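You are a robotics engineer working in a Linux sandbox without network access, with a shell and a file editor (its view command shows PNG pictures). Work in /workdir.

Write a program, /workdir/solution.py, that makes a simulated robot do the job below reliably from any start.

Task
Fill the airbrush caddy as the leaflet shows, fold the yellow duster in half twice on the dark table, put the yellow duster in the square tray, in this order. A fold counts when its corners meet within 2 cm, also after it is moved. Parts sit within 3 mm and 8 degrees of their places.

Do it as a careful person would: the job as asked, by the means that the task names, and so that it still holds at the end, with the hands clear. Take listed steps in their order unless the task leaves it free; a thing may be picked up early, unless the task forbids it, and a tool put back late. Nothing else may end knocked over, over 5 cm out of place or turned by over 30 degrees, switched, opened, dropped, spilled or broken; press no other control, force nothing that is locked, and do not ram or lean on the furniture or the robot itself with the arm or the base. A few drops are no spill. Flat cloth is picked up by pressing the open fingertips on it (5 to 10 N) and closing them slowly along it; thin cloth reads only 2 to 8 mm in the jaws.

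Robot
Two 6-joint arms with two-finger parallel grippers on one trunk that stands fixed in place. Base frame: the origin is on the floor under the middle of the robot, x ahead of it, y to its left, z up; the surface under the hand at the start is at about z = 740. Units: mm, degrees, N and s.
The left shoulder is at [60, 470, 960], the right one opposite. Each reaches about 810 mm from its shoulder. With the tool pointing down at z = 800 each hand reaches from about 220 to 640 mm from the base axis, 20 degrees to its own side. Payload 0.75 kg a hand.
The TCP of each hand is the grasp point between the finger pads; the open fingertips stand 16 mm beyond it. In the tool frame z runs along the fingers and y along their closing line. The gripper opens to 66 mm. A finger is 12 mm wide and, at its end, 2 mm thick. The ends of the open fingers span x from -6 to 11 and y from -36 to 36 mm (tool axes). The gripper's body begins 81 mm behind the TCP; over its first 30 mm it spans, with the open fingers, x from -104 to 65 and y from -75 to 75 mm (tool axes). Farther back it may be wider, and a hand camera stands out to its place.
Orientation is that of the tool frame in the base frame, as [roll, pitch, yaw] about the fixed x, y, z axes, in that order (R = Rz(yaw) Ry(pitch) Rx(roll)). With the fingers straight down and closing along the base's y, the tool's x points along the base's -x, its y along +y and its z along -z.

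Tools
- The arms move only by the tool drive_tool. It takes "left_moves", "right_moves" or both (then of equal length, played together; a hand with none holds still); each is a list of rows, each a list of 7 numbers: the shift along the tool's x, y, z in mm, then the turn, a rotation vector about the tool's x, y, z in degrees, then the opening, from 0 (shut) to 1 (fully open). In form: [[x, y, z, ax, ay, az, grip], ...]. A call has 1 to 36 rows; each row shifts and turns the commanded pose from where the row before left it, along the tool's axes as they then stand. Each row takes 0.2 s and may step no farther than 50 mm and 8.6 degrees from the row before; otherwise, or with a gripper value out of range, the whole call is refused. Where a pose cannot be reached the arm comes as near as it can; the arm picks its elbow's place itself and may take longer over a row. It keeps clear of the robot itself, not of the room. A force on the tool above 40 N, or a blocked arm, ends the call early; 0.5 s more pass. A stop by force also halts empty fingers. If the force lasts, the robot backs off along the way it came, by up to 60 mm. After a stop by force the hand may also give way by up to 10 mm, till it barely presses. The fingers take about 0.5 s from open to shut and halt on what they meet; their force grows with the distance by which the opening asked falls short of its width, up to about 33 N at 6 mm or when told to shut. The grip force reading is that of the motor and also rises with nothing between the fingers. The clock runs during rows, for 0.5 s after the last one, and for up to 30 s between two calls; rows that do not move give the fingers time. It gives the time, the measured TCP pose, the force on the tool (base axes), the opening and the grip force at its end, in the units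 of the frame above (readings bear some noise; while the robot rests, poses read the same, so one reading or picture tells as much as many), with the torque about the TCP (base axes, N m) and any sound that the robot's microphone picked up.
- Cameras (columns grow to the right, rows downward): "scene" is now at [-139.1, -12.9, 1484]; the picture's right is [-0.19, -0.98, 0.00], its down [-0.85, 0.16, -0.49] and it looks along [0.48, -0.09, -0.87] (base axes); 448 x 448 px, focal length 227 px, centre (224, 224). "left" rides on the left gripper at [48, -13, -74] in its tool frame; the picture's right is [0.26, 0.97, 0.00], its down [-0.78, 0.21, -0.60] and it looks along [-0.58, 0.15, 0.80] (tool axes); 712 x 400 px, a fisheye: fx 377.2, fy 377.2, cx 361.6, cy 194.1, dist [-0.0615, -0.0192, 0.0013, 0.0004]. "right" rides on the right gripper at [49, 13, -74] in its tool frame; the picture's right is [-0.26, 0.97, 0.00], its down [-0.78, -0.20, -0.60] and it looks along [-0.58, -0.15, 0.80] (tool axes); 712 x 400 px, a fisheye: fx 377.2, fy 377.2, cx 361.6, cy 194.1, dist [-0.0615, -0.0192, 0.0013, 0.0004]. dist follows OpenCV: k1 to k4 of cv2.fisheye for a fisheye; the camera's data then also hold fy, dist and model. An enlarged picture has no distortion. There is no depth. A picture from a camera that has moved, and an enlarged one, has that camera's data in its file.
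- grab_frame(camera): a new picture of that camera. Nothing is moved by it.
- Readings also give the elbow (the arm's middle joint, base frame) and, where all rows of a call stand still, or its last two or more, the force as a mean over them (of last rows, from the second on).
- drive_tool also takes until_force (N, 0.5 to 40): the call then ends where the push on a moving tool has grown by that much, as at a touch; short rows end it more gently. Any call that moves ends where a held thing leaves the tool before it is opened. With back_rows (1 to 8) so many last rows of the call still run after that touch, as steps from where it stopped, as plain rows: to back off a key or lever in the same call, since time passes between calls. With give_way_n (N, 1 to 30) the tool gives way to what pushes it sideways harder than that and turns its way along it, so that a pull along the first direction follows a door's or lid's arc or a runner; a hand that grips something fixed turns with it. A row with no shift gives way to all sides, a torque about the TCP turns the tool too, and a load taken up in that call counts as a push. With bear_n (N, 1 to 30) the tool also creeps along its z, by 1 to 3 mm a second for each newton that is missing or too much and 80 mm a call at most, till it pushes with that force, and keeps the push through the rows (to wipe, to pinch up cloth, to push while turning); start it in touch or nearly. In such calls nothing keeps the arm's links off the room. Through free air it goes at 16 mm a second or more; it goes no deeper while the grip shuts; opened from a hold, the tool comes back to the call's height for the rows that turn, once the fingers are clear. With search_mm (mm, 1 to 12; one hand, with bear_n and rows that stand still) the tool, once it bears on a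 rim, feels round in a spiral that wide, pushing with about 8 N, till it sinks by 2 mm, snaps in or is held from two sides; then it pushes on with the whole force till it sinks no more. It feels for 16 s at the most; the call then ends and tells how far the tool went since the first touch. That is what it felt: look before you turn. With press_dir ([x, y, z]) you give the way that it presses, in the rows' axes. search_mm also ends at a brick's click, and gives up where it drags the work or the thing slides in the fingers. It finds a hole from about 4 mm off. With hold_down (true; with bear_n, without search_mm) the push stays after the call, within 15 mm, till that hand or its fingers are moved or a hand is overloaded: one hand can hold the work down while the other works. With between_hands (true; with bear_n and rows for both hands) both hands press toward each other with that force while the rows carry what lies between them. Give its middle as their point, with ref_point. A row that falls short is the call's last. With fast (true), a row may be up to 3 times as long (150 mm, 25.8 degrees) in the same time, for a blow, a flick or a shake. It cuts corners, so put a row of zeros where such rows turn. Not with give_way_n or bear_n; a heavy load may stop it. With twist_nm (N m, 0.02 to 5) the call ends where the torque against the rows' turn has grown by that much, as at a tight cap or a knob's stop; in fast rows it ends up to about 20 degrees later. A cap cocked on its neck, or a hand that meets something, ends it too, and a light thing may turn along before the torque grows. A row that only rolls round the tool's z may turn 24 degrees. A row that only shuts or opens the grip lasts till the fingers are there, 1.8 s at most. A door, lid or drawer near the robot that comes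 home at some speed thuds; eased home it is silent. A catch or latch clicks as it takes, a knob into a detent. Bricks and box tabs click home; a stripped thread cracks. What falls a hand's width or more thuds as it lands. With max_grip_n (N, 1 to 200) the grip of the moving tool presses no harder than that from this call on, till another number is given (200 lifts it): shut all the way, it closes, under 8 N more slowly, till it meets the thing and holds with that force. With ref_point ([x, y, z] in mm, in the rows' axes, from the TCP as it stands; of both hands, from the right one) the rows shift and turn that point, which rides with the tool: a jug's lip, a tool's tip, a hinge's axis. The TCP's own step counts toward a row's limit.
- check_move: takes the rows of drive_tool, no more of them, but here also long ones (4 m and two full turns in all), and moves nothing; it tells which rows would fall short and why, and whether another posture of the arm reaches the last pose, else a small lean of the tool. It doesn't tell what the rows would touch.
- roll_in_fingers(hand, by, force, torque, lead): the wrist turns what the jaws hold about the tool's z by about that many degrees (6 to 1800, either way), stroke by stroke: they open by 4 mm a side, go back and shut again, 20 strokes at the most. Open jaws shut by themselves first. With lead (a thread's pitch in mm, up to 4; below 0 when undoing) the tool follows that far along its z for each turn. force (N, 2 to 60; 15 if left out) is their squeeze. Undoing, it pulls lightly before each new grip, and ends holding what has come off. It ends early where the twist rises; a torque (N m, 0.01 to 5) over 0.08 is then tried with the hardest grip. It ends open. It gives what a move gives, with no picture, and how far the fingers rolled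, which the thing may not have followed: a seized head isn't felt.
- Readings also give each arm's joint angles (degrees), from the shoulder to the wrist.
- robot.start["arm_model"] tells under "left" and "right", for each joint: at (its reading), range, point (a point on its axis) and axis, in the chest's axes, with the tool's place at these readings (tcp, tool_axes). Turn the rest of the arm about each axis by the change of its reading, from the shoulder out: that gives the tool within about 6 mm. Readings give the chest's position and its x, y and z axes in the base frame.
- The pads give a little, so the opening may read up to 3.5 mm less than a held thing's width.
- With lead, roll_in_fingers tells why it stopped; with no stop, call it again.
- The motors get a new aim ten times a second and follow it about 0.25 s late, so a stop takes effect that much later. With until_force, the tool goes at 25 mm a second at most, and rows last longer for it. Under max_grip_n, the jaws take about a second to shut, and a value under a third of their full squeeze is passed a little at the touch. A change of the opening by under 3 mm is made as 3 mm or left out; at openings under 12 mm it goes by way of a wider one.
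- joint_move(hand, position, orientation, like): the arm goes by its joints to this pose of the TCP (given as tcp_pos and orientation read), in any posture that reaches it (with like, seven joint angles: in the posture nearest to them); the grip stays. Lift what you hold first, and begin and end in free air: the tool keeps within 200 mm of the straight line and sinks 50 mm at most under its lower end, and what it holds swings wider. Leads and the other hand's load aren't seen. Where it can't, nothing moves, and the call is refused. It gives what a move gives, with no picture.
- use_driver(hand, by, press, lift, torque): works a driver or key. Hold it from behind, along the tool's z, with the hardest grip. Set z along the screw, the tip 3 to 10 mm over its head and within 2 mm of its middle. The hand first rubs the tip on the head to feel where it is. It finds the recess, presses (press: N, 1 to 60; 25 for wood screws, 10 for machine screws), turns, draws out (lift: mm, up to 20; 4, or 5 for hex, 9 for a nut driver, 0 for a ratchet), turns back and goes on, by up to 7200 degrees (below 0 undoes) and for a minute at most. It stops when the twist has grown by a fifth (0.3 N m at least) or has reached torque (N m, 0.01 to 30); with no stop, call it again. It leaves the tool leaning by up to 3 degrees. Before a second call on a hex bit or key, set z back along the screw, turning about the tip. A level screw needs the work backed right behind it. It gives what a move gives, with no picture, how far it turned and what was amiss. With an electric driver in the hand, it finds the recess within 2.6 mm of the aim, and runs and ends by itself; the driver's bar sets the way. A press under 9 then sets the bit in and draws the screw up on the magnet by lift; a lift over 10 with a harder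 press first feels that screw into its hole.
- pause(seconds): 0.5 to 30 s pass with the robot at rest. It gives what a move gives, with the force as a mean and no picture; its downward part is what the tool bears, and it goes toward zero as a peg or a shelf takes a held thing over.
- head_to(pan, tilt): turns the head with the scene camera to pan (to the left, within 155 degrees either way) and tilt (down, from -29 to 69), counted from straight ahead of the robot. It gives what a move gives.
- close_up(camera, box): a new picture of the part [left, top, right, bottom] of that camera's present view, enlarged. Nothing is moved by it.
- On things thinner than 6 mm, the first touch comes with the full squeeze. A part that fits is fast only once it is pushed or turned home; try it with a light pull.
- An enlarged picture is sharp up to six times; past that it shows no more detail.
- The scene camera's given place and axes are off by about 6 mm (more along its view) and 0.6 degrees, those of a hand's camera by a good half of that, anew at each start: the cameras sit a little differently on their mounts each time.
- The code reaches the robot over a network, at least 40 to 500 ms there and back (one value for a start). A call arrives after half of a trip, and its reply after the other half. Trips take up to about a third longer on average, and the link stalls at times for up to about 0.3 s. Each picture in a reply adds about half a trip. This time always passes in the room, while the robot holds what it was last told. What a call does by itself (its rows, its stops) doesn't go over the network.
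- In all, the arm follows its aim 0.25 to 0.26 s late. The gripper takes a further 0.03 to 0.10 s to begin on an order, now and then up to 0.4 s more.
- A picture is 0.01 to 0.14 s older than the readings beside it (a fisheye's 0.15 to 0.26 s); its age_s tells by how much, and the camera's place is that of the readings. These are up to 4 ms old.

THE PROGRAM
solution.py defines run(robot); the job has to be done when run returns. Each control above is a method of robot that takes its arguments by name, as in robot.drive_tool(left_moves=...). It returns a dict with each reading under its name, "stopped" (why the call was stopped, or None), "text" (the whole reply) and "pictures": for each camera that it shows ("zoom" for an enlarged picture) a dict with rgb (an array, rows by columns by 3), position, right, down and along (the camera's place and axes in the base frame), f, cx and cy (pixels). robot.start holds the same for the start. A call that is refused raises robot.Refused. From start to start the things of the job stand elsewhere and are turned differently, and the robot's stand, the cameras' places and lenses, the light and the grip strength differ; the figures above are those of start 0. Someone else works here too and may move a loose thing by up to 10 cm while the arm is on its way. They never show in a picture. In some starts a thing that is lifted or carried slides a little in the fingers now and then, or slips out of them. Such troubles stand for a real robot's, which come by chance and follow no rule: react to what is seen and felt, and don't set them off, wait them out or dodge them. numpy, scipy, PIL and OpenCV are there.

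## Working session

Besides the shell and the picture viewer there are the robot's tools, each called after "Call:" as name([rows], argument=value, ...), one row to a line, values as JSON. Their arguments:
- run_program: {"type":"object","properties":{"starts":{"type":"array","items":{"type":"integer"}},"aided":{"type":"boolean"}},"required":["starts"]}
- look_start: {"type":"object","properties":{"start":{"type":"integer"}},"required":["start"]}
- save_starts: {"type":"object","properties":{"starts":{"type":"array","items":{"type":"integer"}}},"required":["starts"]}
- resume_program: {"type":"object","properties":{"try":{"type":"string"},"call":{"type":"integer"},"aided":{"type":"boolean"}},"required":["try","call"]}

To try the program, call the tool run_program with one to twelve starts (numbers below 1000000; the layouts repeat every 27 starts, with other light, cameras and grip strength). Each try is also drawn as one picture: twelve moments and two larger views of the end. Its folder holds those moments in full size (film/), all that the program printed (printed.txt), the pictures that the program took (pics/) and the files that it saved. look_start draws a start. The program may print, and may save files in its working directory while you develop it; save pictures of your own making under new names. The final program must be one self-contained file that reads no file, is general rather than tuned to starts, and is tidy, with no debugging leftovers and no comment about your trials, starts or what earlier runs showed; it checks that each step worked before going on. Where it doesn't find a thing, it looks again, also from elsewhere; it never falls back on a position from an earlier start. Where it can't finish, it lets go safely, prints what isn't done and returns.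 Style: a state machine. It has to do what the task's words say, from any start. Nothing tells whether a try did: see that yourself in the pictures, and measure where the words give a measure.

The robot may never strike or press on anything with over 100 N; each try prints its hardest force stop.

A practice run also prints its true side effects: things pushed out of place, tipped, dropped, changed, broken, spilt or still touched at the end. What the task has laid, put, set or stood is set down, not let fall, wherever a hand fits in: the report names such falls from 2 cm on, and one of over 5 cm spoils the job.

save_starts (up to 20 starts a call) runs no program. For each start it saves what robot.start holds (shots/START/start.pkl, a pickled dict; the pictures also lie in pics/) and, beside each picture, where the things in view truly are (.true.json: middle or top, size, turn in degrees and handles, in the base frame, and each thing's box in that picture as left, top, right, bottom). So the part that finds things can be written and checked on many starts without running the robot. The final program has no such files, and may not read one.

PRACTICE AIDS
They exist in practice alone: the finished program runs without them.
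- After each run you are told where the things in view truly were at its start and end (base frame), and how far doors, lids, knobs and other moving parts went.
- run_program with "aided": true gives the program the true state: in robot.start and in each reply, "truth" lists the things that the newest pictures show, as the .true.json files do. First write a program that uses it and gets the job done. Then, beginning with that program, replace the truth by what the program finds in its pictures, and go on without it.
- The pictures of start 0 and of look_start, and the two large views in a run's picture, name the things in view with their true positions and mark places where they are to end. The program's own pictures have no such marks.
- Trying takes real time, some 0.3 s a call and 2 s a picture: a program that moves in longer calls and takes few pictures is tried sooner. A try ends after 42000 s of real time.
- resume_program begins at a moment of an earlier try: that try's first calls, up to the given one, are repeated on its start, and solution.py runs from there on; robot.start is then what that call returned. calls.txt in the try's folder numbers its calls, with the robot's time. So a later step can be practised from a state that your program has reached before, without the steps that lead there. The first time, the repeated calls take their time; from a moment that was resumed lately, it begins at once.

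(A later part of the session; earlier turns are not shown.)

```bash
cd /workdir; wc -l src/*.py dev/*.py dev/drv/*.py; cat src/70_cloth.py
```

```text
   115 src/10_geometry.py
   300 src/20_shapes.py
   340 src/30_vision.py
   317 src/35_scene.py
   352 src/40_arm.py
   288 src/50_plan.py
   224 src/60_parts.py
   146 src/70_cloth.py
   156 src/80_job.py
    10 dev/an1.py
    13 dev/an2.py
    54 dev/an3.py
    22 dev/an4.py
    21 dev/an5.py
    25 dev/an6.py
     9 dev/an7.py
    19 dev/an8.py
    63 dev/ba.py
    66 dev/base.py
     7 dev/build.py
     9 dev/cs.py
    22 dev/data.py
    20 dev/dry6.py
    25 dev/dry_cloth.py
    19 dev/e1.py
    12 dev/e2.py
    30 dev/e3.py
    17 dev/e4.py
    42 dev/fake.py
    21 dev/fing.py
    44 dev/fing2.py
    27 dev/fing3.py
     9 dev/g1.py
    28 dev/g2.py
     5 dev/g3.py
    76 dev/hooks.py
    22 dev/jl.py
    17 dev/jl2.py
     5 dev/jl3.py
    24 dev/k1.py
    18 dev/k2.py
    31 dev/kin.py
    20 dev/lib.py
     6 dev/mont.py
    17 dev/mos.py
   175 dev/old_cloth_corner_over.py
   146 dev/old_cloth_drape.py
    10 dev/onduster.py
     9 dev/ov.py
    14 dev/prof.py
    47 dev/prof2.py
    47 dev/prof3.py
    12 dev/pt.py
    10 dev/sum.py
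    10 dev/t1.py
    11 dev/t2.py
    14 dev/t3.py
    14 dev/t4.py
    30 dev/t5.py
    23 dev/t6.py
    38 dev/drv/aided1.py
    25 dev/drv/c1.py
     8 dev/drv/c2.py
     8 dev/drv/c3.py
    96 dev/drv/c4.py
    96 dev/drv/c5.py
    68 dev/drv/c6.py
     1 dev/drv/none.py
    20 dev/drv/steps.py
    38 dev/drv/util.py
  4083 total


# ------------------------------------------------------ handling the duster

TIP = np.array([3.5, 0, Fingers.TIP])       # the middle of the fingertips
P = dict(force=2, gap=5, opening=40, tilt=8, last_tilt=8, share=1, snap=0, stroke=15, release=14)  # dev


def tips_at(rotation, point):
    """Tool poses that have the fingertips at a point, for a rotation or a stack of them."""
    T = np.tile(np.eye(4), rotation.shape[:-2] + (1, 1))
    T[..., :3, :3], T[..., :3, 3] = rotation, point - rotation @ TIP
    return T


def tips(arm):
    return carry(arm.T, TIP)


class Pinch:
    """One or two hands that hold the duster. Their fingers close along `ahead`; `sides` tells for each
    whether its camera is to the left (1) or to the right (-1) of that. Points are rows, one for each hand."""
    LEANS = np.arange(-48, 49, 4.0)

    def __init__(self, world, sides, ahead):
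        self.world, self.arms, self.sides, self.ahead = world, list(sides), sides, ahead
        self.attitudes, self.leans = None, None

    @property
    def across(self):
        return np.cross(Z, self.ahead)

    @property
    def points(self):
        return np.array([tips(arm) for arm in self.arms])

    def reverse(self):
        """Call the opposite direction ahead."""
        self.ahead, self.attitudes = -self.ahead, -np.array(self.attitudes)
        self.sides, self.leans = {arm: -side for arm, side in self.sides.items()}, -self.leans

    def stance(self, points, tilt=0, free=True, opening=10):
        """Tool poses with the fingertips at the points: in reach, clear of each other and near to the last ones.
        They may lean sideways, and if they are free also differ from the wished tilt, which puts the wrist ahead."""
        attitudes = np.array(list(itertools.product(self.LEANS, self.LEANS if free else [tilt])))
        ranked = []
        for index, (arm, point) in enumerate(zip(self.arms, points)):
            upright = turn(Z * bearing(self.ahead))
            poses = tips_at(upright @ hinge(Y, attitudes[:, 1]) @ hinge(X, attitudes[:, 0]) @ pointing(-90 * self.sides[arm]), point)
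            cost = (((attitudes - (self.leans[index], tilt)) / (6, 20)) ** 2).sum(1) + posture_cost(arm, poses)
            if self.attitudes is not None:
                cost += (((attitudes - self.attitudes[index]) / 30) ** 2).sum(1)
            order, cloud = np.argsort(cost)[:min(150, np.isfinite(cost).sum())], hand_cloud(arm, opening)
            if len(order):
                gap = self.world.clearance(shifted(poses[order], Z * 6), cloud, off_walls=5)
                cost[order] += np.maximum(8 - gap, 0) ** 2 / 8
                order = order[gap > 2.5]
            ranked.append([(cost[k], attitudes[k], poses[k], carry(poses[k], cloud)) for k in order])
        for choice in sorted(itertools.product(*ranked), key=lambda choice: sum(option[0] for option in choice))[:3000]:
            _, attitudes, poses, clouds = zip(*choice)
            if len(clouds) == 1 or cKDTree(clouds[0]).query(clouds[1], distance_upper_bound=22)[0].min() > 22:
                self.attitudes = attitudes
                return np.array(poses)
        raise Trouble('the hands do not reach the duster')

    def standing(self, rotation, point, opening):
        """The tool pose whose fingertip ahead stands on the table, with its inner edge at a point."""
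        side = np.sign(rotation[:, 1] @ self.ahead)
        T = tips_at(rotation, point - rotation[:, 1] * side * opening / 2)
        sole = carry(T, [(x, side * (opening / 2 + y), Fingers.TIP) for x in (-2, 9) for y in (0, 2)])
        return shifted(T, Z * (TABLE_Z - sole[:, 2].min()))

    def approach(self, edges, near=False):
        """Bring the open fingers over points of the duster's edge, the one ahead just outside of it."""
        opening, tilt = P['opening'], P['tilt']
        self.starts = edges * (1, 1, 0) + Z * TABLE_Z + self.ahead * P['gap']
        middles = self.starts + (Z * np.sin(tilt * RAD) - self.ahead * np.cos(tilt * RAD)) * opening / 2 + 2 * Z
        for arm, T, start in zip(self.arms, self.stance(middles, tilt, False, opening), self.starts):
            over = shifted(self.standing(T[:3, :3], start, opening), Z * 8)
            if near:
                arm.move(shifted(over, Z * 20), opening, 0.4)
            else:
                travel(self.world, arm, shifted(over, Z * 25), opening)
            arm.move(shifted(over, Z), pace=0.3)
            arm.settle(over, TIP, 1.0, 2)
            note('approach', arm.name, carry(over, TIP), tips(arm), np.array(self.attitudes))  # dev

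    def pressing(self, arm, poses):
        return arm.route(np.array(poses)) + arm.spring(-Z * P['force'], poses[-1])

    def scoop(self):
        """Press the fingertips down and close them slowly, so that the duster's edge rises between them."""
        opening = P['opening']
        widths = np.r_[np.linspace(opening, P['snap'], int((opening - P['snap']) / 3.3) + 1), 0, 0]
        way = (opening - np.maximum(widths, 3)) * P['share']
        tilts = np.interp(widths, (14, opening), (P['last_tilt'] - P['tilt'], 0))
        poses = {arm: [self.standing(turn(self.across * tilt) @ arm.T[:3, :3], start - self.ahead * gone, width)
                       for width, gone, tilt in zip(widths, way, tilts)] for arm, start in zip(self.arms, self.starts)}
        row = 0
        for _ in range(3):
            drive({arm: np.vstack([arm.route(straight(arm.T, poses[arm][row], count=3)), self.pressing(arm, poses[arm][row:row + 1])])
                   for arm in self.arms}, free=False, max_grip_n=200)
            note('press', *[np.r_[tips(arm) - carry(poses[arm][row], TIP), arm.read('wrist_force')] for arm in self.arms])  # dev
            if not drive({arm: self.pressing(arm, poses[arm][row + 1:]) for arm in self.arms}, widths[row + 1:], False, True):
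                break
            row = min(np.argmax(widths < min(arm.opening for arm in self.arms) + 1), len(widths) - 2)
        note('closed', *[np.r_[tips(arm) - carry(poses[arm][-1], TIP), arm.read('wrist_force'), arm.opening, arm.read('grasp_force')] for arm in self.arms])  # dev

    def lift(self, height, pace=0.15):
        self.through([shifted(np.array([arm.T for arm in self.arms]), Z * height)], pace, 0)
        if min(arm.opening for arm in self.arms) < 0.4:
            raise Trouble('the pinch is empty')

    def through(self, stances, pace=0.4, opening=None):
        """Take the hands through stances, without a halt between them."""
        tip = pose(position=TIP)
        ways = np.array([[arm.T for arm in self.arms], *stances]).swapaxes(0, 1) @ tip
        twists = np.array([list(map(twist_between, way, way[1:])) for way in ways])
        marks = np.r_[0, np.cumsum(np.maximum(norm(twists[..., :3]) / 45, norm(twists[..., 3:]) / 8).max(0) + 0.01)]
        shares = np.interp(eased(int(2 + 1.5 * marks[-1] / pace)) * marks[-1], marks, np.arange(len(marks)))
        legs = np.minimum(shares.astype(int), len(stances) - 1)
        drive({arm: arm.route(np.array([twisted(way[leg], twist[leg] * (share - leg)) for leg, share in zip(legs, shares)]) @ inverse(tip))
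               for arm, way, twist in zip(self.arms, ways, twists)}, opening, False)
        note('through', np.array(self.attitudes).ravel(), *[np.r_[tips(arm) - way[-1, :3, 3], arm.opening] for arm, way in zip(self.arms, ways)])  # dev

    def way_to(self, start, end, turned=0, tilt=0):
        """Stances from one set of points to another, whose line and the fingers turn by an angle on the way."""
        count = int(max(norm(end - start).max() / 45, abs(turned) / 12)) + 1
        stances, spokes = [], start - start.mean(0)
        rest = end - start.mean(0) - spokes @ turn(Z * turned).T
        for share in np.arange(1, count + 1) / count:
            self.ahead = turn(Z * turned / count) @ self.ahead
            stances.append(self.stance(start.mean(0) + spokes @ turn(Z * turned * share).T + rest * share, tilt))
        return stances

    def go(self, *waypoints, turned=0, tilt=0, pace=0.4):
        """Take the fingertips through sets of points; on the last leg they turn by an angle."""
        stops = [self.points, *waypoints]
        self.through([stance for start, end in zip(stops, waypoints)
                      for stance in self.way_to(start, end, turned * (end is waypoints[-1]), tilt)], pace)

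    def let_go(self):
        """Open the fingers a little and draw them off, up and ahead."""
        drive({arm: [arm.q] for arm in self.arms}, P['release'], False)
        now = np.array([arm.T for arm in self.arms])
        self.through([shifted(now, self.ahead * P['stroke'] + Z * up) for up in (14, 45)], 0.3)
```

```bash
cd /workdir; cat src/10_geometry.py src/40_arm.py
```

```text
"""Fill the airbrush caddy, fold the duster twice and lay it in the tray.

Units are mm and degrees. A pose is a 4x4 matrix. A twist is a shift and a
rotation vector, in world axes, about the origin of the pose it applies to.
The world is the robot's base frame as the levelled scene camera sees it.
"""
import itertools
import re
from collections import Counter

import cv2
import numpy as np
from scipy.linalg import block_diag
from scipy.spatial import cKDTree
from scipy.spatial.transform import Rotation

cv2.setNumThreads(1)

X, Y, Z = np.eye(3)
RAD = np.pi / 180


# ---------------------------------------------------------------- geometry

def norm(v):
    return np.linalg.norm(v, axis=-1)


def unit(v):
    v = np.asarray(v, float)
    return v / np.maximum(norm(v), 1e-9)[..., None]


def turn(vector):
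    return cv2.Rodrigues(np.asarray(vector, float) * RAD)[0]


def turn_of(matrix):
    return Rotation.from_matrix(matrix).as_rotvec() / RAD


def angle(a, b):
    return np.arccos(np.clip(unit(a) @ unit(b), -1, 1)) / RAD


def bearing(v):
    return np.arctan2(v[1], v[0]) / RAD


def towards(heading):
    return np.array([np.cos(heading * RAD), np.sin(heading * RAD), 0.0])


def wrap(degrees):
    return (degrees + 180) % 360 - 180


def pose(rotation=None, position=(0, 0, 0)):
    T = np.eye(4)
    if rotation is not None:
        T[:3, :3] = rotation
    T[:3, 3] = position
    return T


def inverse(T):
    return pose(T[:3, :3].T, -T[:3, :3].T @ T[:3, 3])


def carry(T, points):
    return np.asarray(points) @ T[:3, :3].T + T[:3, 3]


def shifted(T, shift):
    T = T.copy()
    T[..., :3, 3] += shift
    return T


def twisted(T, twist):
    T = shifted(T, twist[:3])
    T[..., :3, :3] = turn(twist[3:]) @ T[..., :3, :3]
    return T


def twist_between(A, B):
    return np.r_[B[:3, 3] - A[:3, 3], turn_of(B[:3, :3] @ A[:3, :3].T)]


def lever(arm):
    """The matrix that restates a twist about a point `arm` away."""
    M = np.eye(6)
    M[:3, 3:] = np.cross(np.eye(3), arm).T * RAD
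    return M


def swing(a, b):
    """The shortest rotation that takes direction a to direction b."""
    axis = np.cross(a, b)
    if norm(axis) < 1e-6:
        axis = np.cross(a, X if abs(unit(a)[0]) < 0.7 else Y)
    return turn(unit(axis) * angle(a, b))


def spread(shift, tilt, axes=None):
    """Covariance of a twist from standard deviations along the given axes."""
    B = np.diag(np.r_[np.ones(3) * shift, np.ones(3) * tilt])
    if axes is not None:
        B = np.kron(np.eye(2), axes) @ B
    return B @ B.T


def pointing(heading, lean=0.0):
    """Tool axes: fingers down, then leaning towards a heading, camera behind."""
    return turn(Z * heading) @ turn(-Y * lean) @ np.diag([-1.0, 1.0, -1.0])


# -------------------------------------------------------------------- arms

class Trouble(Exception):
    """A step did not work as planned."""


class Link:
    """The robot's controls and its newest readings."""

    def __init__(self, robot):
        self.robot, self.readings = robot, robot.start

    def call(self, control, **arguments):
        try:
            reply = getattr(self.robot, control)(**arguments)
        except self.robot.Refused as refusal:
            raise Trouble(f'{control} was refused: {refusal}') from refusal
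        if 'left_tcp_pos' in reply:
            self.readings = reply
        return reply


def hinge(axis, degrees):
    """Rotations about one base axis, for any array of angles."""
    cross = np.cross(np.eye(3), axis)
    radians = np.asarray(degrees)[..., None, None] * RAD
    return np.eye(3) + np.sin(radians) * cross + (1 - np.cos(radians)) * cross @ cross


class Chain:
    """An arm's kinematics as its motors read them. Works on stacks of poses and of joint angles."""
    UPPER_ARM, FOREARM, HAND = np.array([59.55, 0, 300]), 300.0, 199.74

    def __init__(self, side):
        self.side, self.shoulder = side, np.array([60, 470 * side, 960.0])

    def forward(self, q):
        q = np.moveaxis(q, -1, 0)
        upper = hinge(Z, -self.side * q[0]) @ hinge(Y, q[1])
        fore = upper @ hinge(Y, q[2])
        tool = fore @ hinge(Z, -self.side * q[3]) @ hinge(Y, q[4]) @ hinge(Z, -self.side * q[5])
        T = np.tile(np.eye(4), q.shape[1:] + (1, 1))
        T[..., :3, :3] = tool
        T[..., :3, 3] = self.shoulder + upper @ self.UPPER_ARM + fore[..., 2] * self.FOREARM + tool[..., 2] * self.HAND
        return T

    def joints(self, T):
        """Joint angles with the elbow up; the elbow is straight where the pose is out of reach."""
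        x, y, z = np.moveaxis(T[..., :3, 3] - T[..., :3, 2] * self.HAND - self.shoulder, -1, 0)
        upper, crook = norm(self.UPPER_ARM), np.arctan2(self.UPPER_ARM[0], self.UPPER_ARM[2])
        cosine = (x * x + y * y + z * z - upper ** 2 - self.FOREARM ** 2) / (2 * upper * self.FOREARM)
        bend = np.arccos(np.clip(cosine, -1, 1))
        lift = np.arctan2(np.hypot(x, y), z) - np.arctan2(self.FOREARM * np.sin(bend), upper + self.FOREARM * np.cos(bend))
        swivel = np.arctan2(y, x)
        wrist = hinge(Y, -(lift + bend) / RAD) @ hinge(Z, -swivel / RAD) @ T[..., :3, :3]
        return np.stack([-self.side * swivel, lift - crook, bend + crook,
                         -self.side * np.arctan2(wrist[..., 1, 2], wrist[..., 0, 2]),
                         np.arccos(np.clip(wrist[..., 2, 2], -1, 1)),
                         -self.side * np.arctan2(wrist[..., 2, 1], -wrist[..., 2, 0])], -1) / RAD


class Calibration:
    """A Kalman filter for how the true hand and its camera lie off the readings."""
    OFFSET, SAG, BASE, MOUNT, LOCAL = slice(0, 6), slice(6, 12), slice(12, 18), slice(18, 24), slice(24, 30)
    LOCAL_DOUBT = spread(1.5, 0.3)

    def __init__(self, chain, mount):
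        self.chain, self.mount, self.state = chain, mount, np.zeros(30)
        self.doubt = block_diag(np.eye(6) * 2.0 ** 2, np.eye(6) * 0.6 ** 2, spread([7, 7, 3], [0.25, 0.25, 0.7]),
                                spread([2.2, 2.2, 5.5], 0.35, mount[:3, :3]), self.LOCAL_DOUBT)

    def bend(self, q, state):
        """What the true joint angles have over the read ones: offsets, and sag under the arm's weight."""
        _, upper, elbow, roll, pitch, _ = np.moveaxis(q * RAD, -1, 0)
        fore = upper + elbow
        loads = [0 * fore, 0.6 * (np.sin(upper + 0.2) + np.sin(fore)), np.sin(fore),
                 np.sin(fore) * np.sin(roll) * np.sin(pitch),
                 np.cos(fore) * np.sin(pitch) + np.sin(fore) * np.cos(roll) * np.cos(pitch), 0 * fore]
        return state[self.OFFSET] + state[self.SAG] * np.stack(loads, -1)

    def base(self, state):
        shoulder = pose(position=self.chain.shoulder)
        return twisted(shoulder, state[self.BASE]) @ inverse(shoulder)

    def tool(self, q, state=None):
        state = self.state if state is None else state
        return twisted(self.base(state) @ self.chain.forward(q + self.bend(q, state)), state[self.LOCAL])

    def joints(self, T):
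        true = self.chain.joints(inverse(self.base(self.state)) @ twisted(T, -self.state[self.LOCAL]))
        return true - self.bend(true - self.bend(true, self.state), self.state)

    def camera(self, q, state=None):
        state = self.state if state is None else state
        return self.tool(q, state) @ twisted(self.mount, state[self.MOUNT])

    def sensitivity(self, apparent):
        """How the state changes `apparent(state)`, a pose."""
        now = apparent(self.state)
        return np.array([twist_between(now, apparent(self.state + 0.01 * e)) / 0.01 for e in np.eye(30)]).T

    def learn(self, H, doubt, twist, information):
        """Take in that a thing, expected with covariance `doubt`, was seen off by `twist`."""
        weight = np.linalg.inv(doubt)
        gain = self.doubt @ H.T @ weight
        self.state = self.state - gain @ twist
        self.doubt = self.doubt - gain @ (doubt - np.linalg.inv(weight + information)) @ gain.T

    def wander(self, travel):
        """The error that the joint model leaves changes as the arm moves."""
        keep = np.ones(30)
        keep[self.LOCAL] = np.exp(-travel / 400 - 0.002)
        self.state, self.doubt = self.state * keep, self.doubt * np.outer(keep, keep)
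        self.doubt[self.LOCAL, self.LOCAL] += self.LOCAL_DOUBT * (1 - keep[-1] ** 2)


def eased(count):
    t = np.arange(1, count + 1) / count
    return t * t * (3 - 2 * t)


def row_count(A, B, pace):
    """How many rows an eased move takes at a share of the top speed."""
    twist = twist_between(A, B)
    return int(np.ceil(1 + 1.5 * max(norm(twist[:3]) / 45, norm(twist[3:]) / 8) / pace))


def straight(A, B, pace=0.6, count=None):
    twist = twist_between(A, B)
    return np.array([twisted(A, twist * t) for t in eased(count or row_count(A, B, pace))])


class Arm:
    """One arm. Poses are true tool poses in the world; routes are lists of read joint angles."""
    LOWEST = np.array([-150, -90, 19, -160, 8, -172])
    HIGHEST = np.array([150, 68.5, 165, 160, 122, 172])
    STIFFNESS = np.array([1.4, 1.4, 1.4, 1.4, 1.4, 1.4])     # N m per degree
    WIDEST, LEAST_STEP = 66.0, 0.025

    def __init__(self, link, name):
        self.link, self.name, self.side = link, name, 1 if name == 'left' else -1
        self.chain = Chain(self.side)
        self.lens = link.robot.start['pictures'][name]
        self.calibration = Calibration(self.chain, inverse(self.read_pose()) @ camera_pose(self.lens))
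        self.calibrated, self.last_look = False, self.q
        # Friction: what each joint reads over its command after moving down (row 0) or up (row 1).
        self.lag = np.array([[0.3, 1.8, 1.1, 0.25, 0.15, 0.35], [-0.3, 0.2, 0.1, -0.25, -0.15, -0.35]])
        self.aim, self.aim_known = self.chain.forward(self.q - self.lag.mean(0)), False
        self.grip, self.held, self.parked = 1.0, None, False
        self.tones = np.float32([5.25, -0.04, 0])

    def read(self, key):
        return self.link.readings[f'{self.name}_{key}']

    def read_pose(self):
        return pose(Rotation.from_euler('xyz', self.read('orientation'), degrees=True).as_matrix(), self.read('tcp_pos'))

    @property
    def q(self):
        coarse = np.delete(np.array(self.read('joint angles'), float), 2)
        fine = self.chain.joints(self.read_pose())
        return fine if abs(fine - coarse).max() < 2 else coarse

    @property
    def T(self):
        return self.calibration.tool(self.q)

    def uncertainty(self, T):
        """The standard deviation of the tool's place at a pose, in mm."""
        q = self.calibration.joints(T)
        H = self.calibration.sensitivity(lambda state: self.calibration.tool(q, state))[:3]
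        return np.sqrt(np.linalg.eigvalsh(H @ self.calibration.doubt @ H.T)[-1])

    @property
    def opening(self):
        return self.read('opening')

    def margin(self, q):
        """Degrees to the nearest limit of each joint."""
        return np.minimum(q - self.LOWEST, self.HIGHEST - q)

    def route(self, poses):
        q = self.calibration.joints(poses)
        if self.margin(q).min() < -1.4 or abs(np.diff(np.vstack([self.q, q]), axis=0)).max() > 60:
            raise Trouble('a pose is out of reach')
        return q

    def aims(self, route):
        """Commanded poses that lead the joints along a route in spite of their friction."""
        lag, before, out = self.q - self.chain.joints(self.aim), self.q, []
        for q in route:
            moving = abs(q - before) > self.LEAST_STEP
            lag = np.where(moving, self.lag[(q > before) * 1, np.arange(6)], lag)
            before = np.where(moving, q, before)
            out.append(self.chain.forward(before - lag))
        return out

    def learn_lag(self, before, route):
        """Update the friction estimate from where a free move ended."""
        lag = self.q - self.chain.joints(self.aim)
        steps = np.diff(np.vstack([before, route]), axis=0)
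        for joint, asked in enumerate(steps.T):
            tail = np.cumsum(asked[::-1])
            if abs(tail).max() > self.LEAST_STEP:
                up = int(tail[np.argmax(abs(tail) > self.LEAST_STEP)] > 0)
                change = lag[joint] - self.lag[up, joint]
                self.lag[up, joint] += 0.6 * change
                self.lag[1 - up, joint] += 0.3 * change * (len(route) > 8)
        middle, half = self.lag.mean(0), np.maximum((self.lag[0] - self.lag[1]) / 2, 0.02)
        self.lag = middle + np.outer((1, -1), half)

    def follow(self, route, opening=None, free=True, **options):
        return drive({self: route}, opening, free, **options)

    def move(self, T, opening=None, pace=0.6, free=True, **options):
        """Go straight to a pose."""
        return self.follow(self.route(straight(self.T, T, pace)), opening, free, **options)

    def miss(self, T, point):
        """How far a point of the tool is from where the pose T would put it."""
        return carry(T, point) - carry(self.T, point)

    def settle(self, T, point=(0, 0, 10), within=0.6, tries=3):
        """Correct the pose until a point of the tool is in its place; the wrist, which sticks, is left alone."""
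        if norm(twist_between(self.T, T)[3:]) > 1.5:
            self.move(T, pace=0.3)
        for _ in range(tries):
            q, miss = self.q, self.miss(T, point)
            if norm(miss * (1, 1, 0.5)) < within:
                break
            now = carry(self.T, point)
            J = np.array([carry(self.calibration.tool(q + step), point) - now for step in np.eye(6)[:3]]).T
            step = np.r_[np.linalg.solve(J.T @ J + 0.3 * np.eye(3), J.T @ miss), 0, 0, 0]
            self.follow(q + step * np.array([[0.5], [1]]))

    def jump(self, q):
        """Go by joint_move, which also tells the commanded pose anew."""
        aim = self.chain.forward(q - self.lag.mean(0))
        reply = self.link.call('joint_move', hand=self.name, position=aim[:3, 3].tolist(),
                               orientation=Rotation.from_matrix(aim[:3, :3]).as_euler('xyz', degrees=True).tolist(),
                               like=np.insert(q, 2, 0).tolist())
        self.aim, self.aim_known = aim, not reply['stopped']

    def bear(self, force, direction=-Z, rows=3, **options):
        """Stand still and push along a direction with a force."""
        return self.follow([self.q] * rows, free=False, expect_stop=True, bear_n=force,
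                           press_dir=(direction @ self.T[:3, :3]).tolist(), **options)

    def spring(self, force, T):
        """How far the soft joints must be asked beyond a pose to push with a force on what the tool touches there."""
        q = self.calibration.joints(T)
        reach = np.array([self.calibration.tool(q + step)[:3, 3] - T[:3, 3] for step in np.eye(6)]) / RAD / 1000
        return reach @ force / self.STIFFNESS

    def check_hold(self, width):
        if self.opening < width - 6:
            name, self.held = self.held.name, None
            raise Trouble(f'the {name} has slipped from the fingers')

    def set_opening(self, opening, **options):
        self.follow([self.q], opening, False, **options)

    def look(self, points):
        """An enlarged picture of the hand camera that holds the points."""
        self.calibration.wander(abs(self.q - self.last_look) @ (8, 8, 6, 4, 4, 2))
        self.last_look = self.q
        T, lens = self.calibration.camera(self.q), self.lens
        local = carry(inverse(T), points)
        off_axis = np.minimum(np.arctan2(norm(local[:, :2]), local[:, 2]), 1.0)
        radius = off_axis * (1 + np.polyval([*lens['dist'][::-1], 0], off_axis ** 2))
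        uv = unit(local[:, :2]) * radius[:, None] * lens['f'] + (lens['cx'], lens['cy'])
        size = np.array(lens['rgb'].shape[1::-1])
        half = np.minimum(np.clip(np.ptp(uv, axis=0).max() / 2 + 6, 65, 260), size / 2)
        centre = np.clip((uv.min(0) + uv.max(0)) / 2, half, size - half)
        box = np.r_[centre - half, centre + half].astype(int).tolist()
        picture = self.link.call('close_up', camera=self.name, box=box)['pictures']['zoom']
        view = View(picture['rgb'], picture['f'], (picture['cx'], picture['cy']), T,
                    Thing('fingers', Fingers(self.opening), self.T))
        balance(view, self.tones)
        return view

    def observe(self, view, thing, others=(), least=0.5):
        """Find a thing near its expected pose, and learn about the arm from it. Gives the thing as seen, or None."""
        calibration, q = self.calibration, self.q
        seen_from_camera = inverse(view.T) @ thing.T
        H = calibration.sensitivity(lambda state: calibration.camera(q, state) @ seen_from_camera)
        doubt = H @ calibration.doubt @ H.T + thing.doubt
        found = search(thing, view, doubt, others)
        if found.found < least or found.count < 20:
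            return None
        if surprise(thing.T, found.T, doubt) < 45:
            calibration.learn(H, doubt, twist_between(thing.T, found.T), found.information / 4)
        correction = calibration.camera(q) @ inverse(view.T)
        view.T, view.hand = calibration.camera(q), view.hand.at(self.T)
        seen = thing.at(correction @ found.T)
        seen.doubt = np.linalg.inv(np.linalg.inv(thing.doubt) + found.information / 20) + spread(0.7, 0.7)
        return seen

    def find_fingertips(self):
        """Learn where the hand camera sits from the fingertips in its picture."""
        calibration, tips = self.calibration, Thing('fingertips', Fingertips(self.opening), np.eye(4))
        view = self.look(carry(self.T, [(x, y, 16) for x in (-25, 20) for y in (-55, 55)]))
        view.T, view.hand = twisted(calibration.mount, calibration.state[calibration.MOUNT]), None
        H = calibration.sensitivity(lambda state: twisted(calibration.mount, state[calibration.MOUNT]) @ inverse(view.T))
        doubt = H @ calibration.doubt @ H.T + spread(0.15, 0.2)
        found = search(tips, view, doubt)
        if found.found > 0.6:
            calibration.learn(H, doubt, twist_between(tips.T, found.T), found.information / 4)
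        return found.found > 0.6


def drive(routes, opening=None, free=True, expect_stop=False, tremble=0, **options):
    """Play routes of equal length for one or both arms. `opening` is one width or one for each row."""
    arms = list(routes)
    link, before = arms[0].link, [arm.q for arm in arms]
    aims = [arm.aims(routes[arm]) for arm in arms]
    rows = [[] for _ in arms]
    for index, goals in enumerate(zip(*aims)):
        twists = [twist_between(arm.aim, goal) for arm, goal in zip(arms, goals)]
        pieces = int(max(max(norm(twist[:3]) / 49, norm(twist[3:]) / 8.5) for twist in twists)) + 1
        for arm, twist, moves in zip(arms, twists, rows):
            if opening is not None:
                arm.grip = float(np.clip(np.broadcast_to(opening, len(aims[0]))[index] / arm.WIDEST, 0, 1))
            for _ in range(pieces):
                moves.append([*(twist[:3] @ arm.aim[:3, :3] / pieces), *(twist[3:] @ arm.aim[:3, :3] / pieces), arm.grip])
                arm.aim = twisted(arm.aim, twist / pieces)
    for arm, moves in zip(arms, rows):
        moves.append([0, 0, 0, 0, 0, 0, arm.grip])
        arm.parked = False
        for index, row in enumerate(moves[:len(moves) // 2 * 2]):
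            row[0] += tremble * (-1) ** index
    calls = np.array_split(np.array(rows), (len(rows[0]) + 35) // 36, axis=1)
    for call in calls:
        try:
            reply = link.call('drive_tool', **options, **{f'{arm.name}_moves': moves.tolist() for arm, moves in zip(arms, call)})
            short = max(map(float, re.findall(r'short by ([\d.]+) mm', reply['text'])), default=0)
            stopped = reply['stopped'] or (short > 4 and 'a pose was not reached')
        except Trouble as refusal:
            stopped = str(refusal)
        if stopped or 'bear_n' in options:
            for arm in arms:
                arm.aim, arm.aim_known = arm.chain.forward(arm.q - arm.lag.mean(0)), False
        if stopped:
            if expect_stop:
                return stopped
            raise Trouble(f'the move was stopped: {stopped}')
    if free:
        for arm, q in zip(arms, before):
            arm.learn_lag(q, routes[arm])
    return None
```

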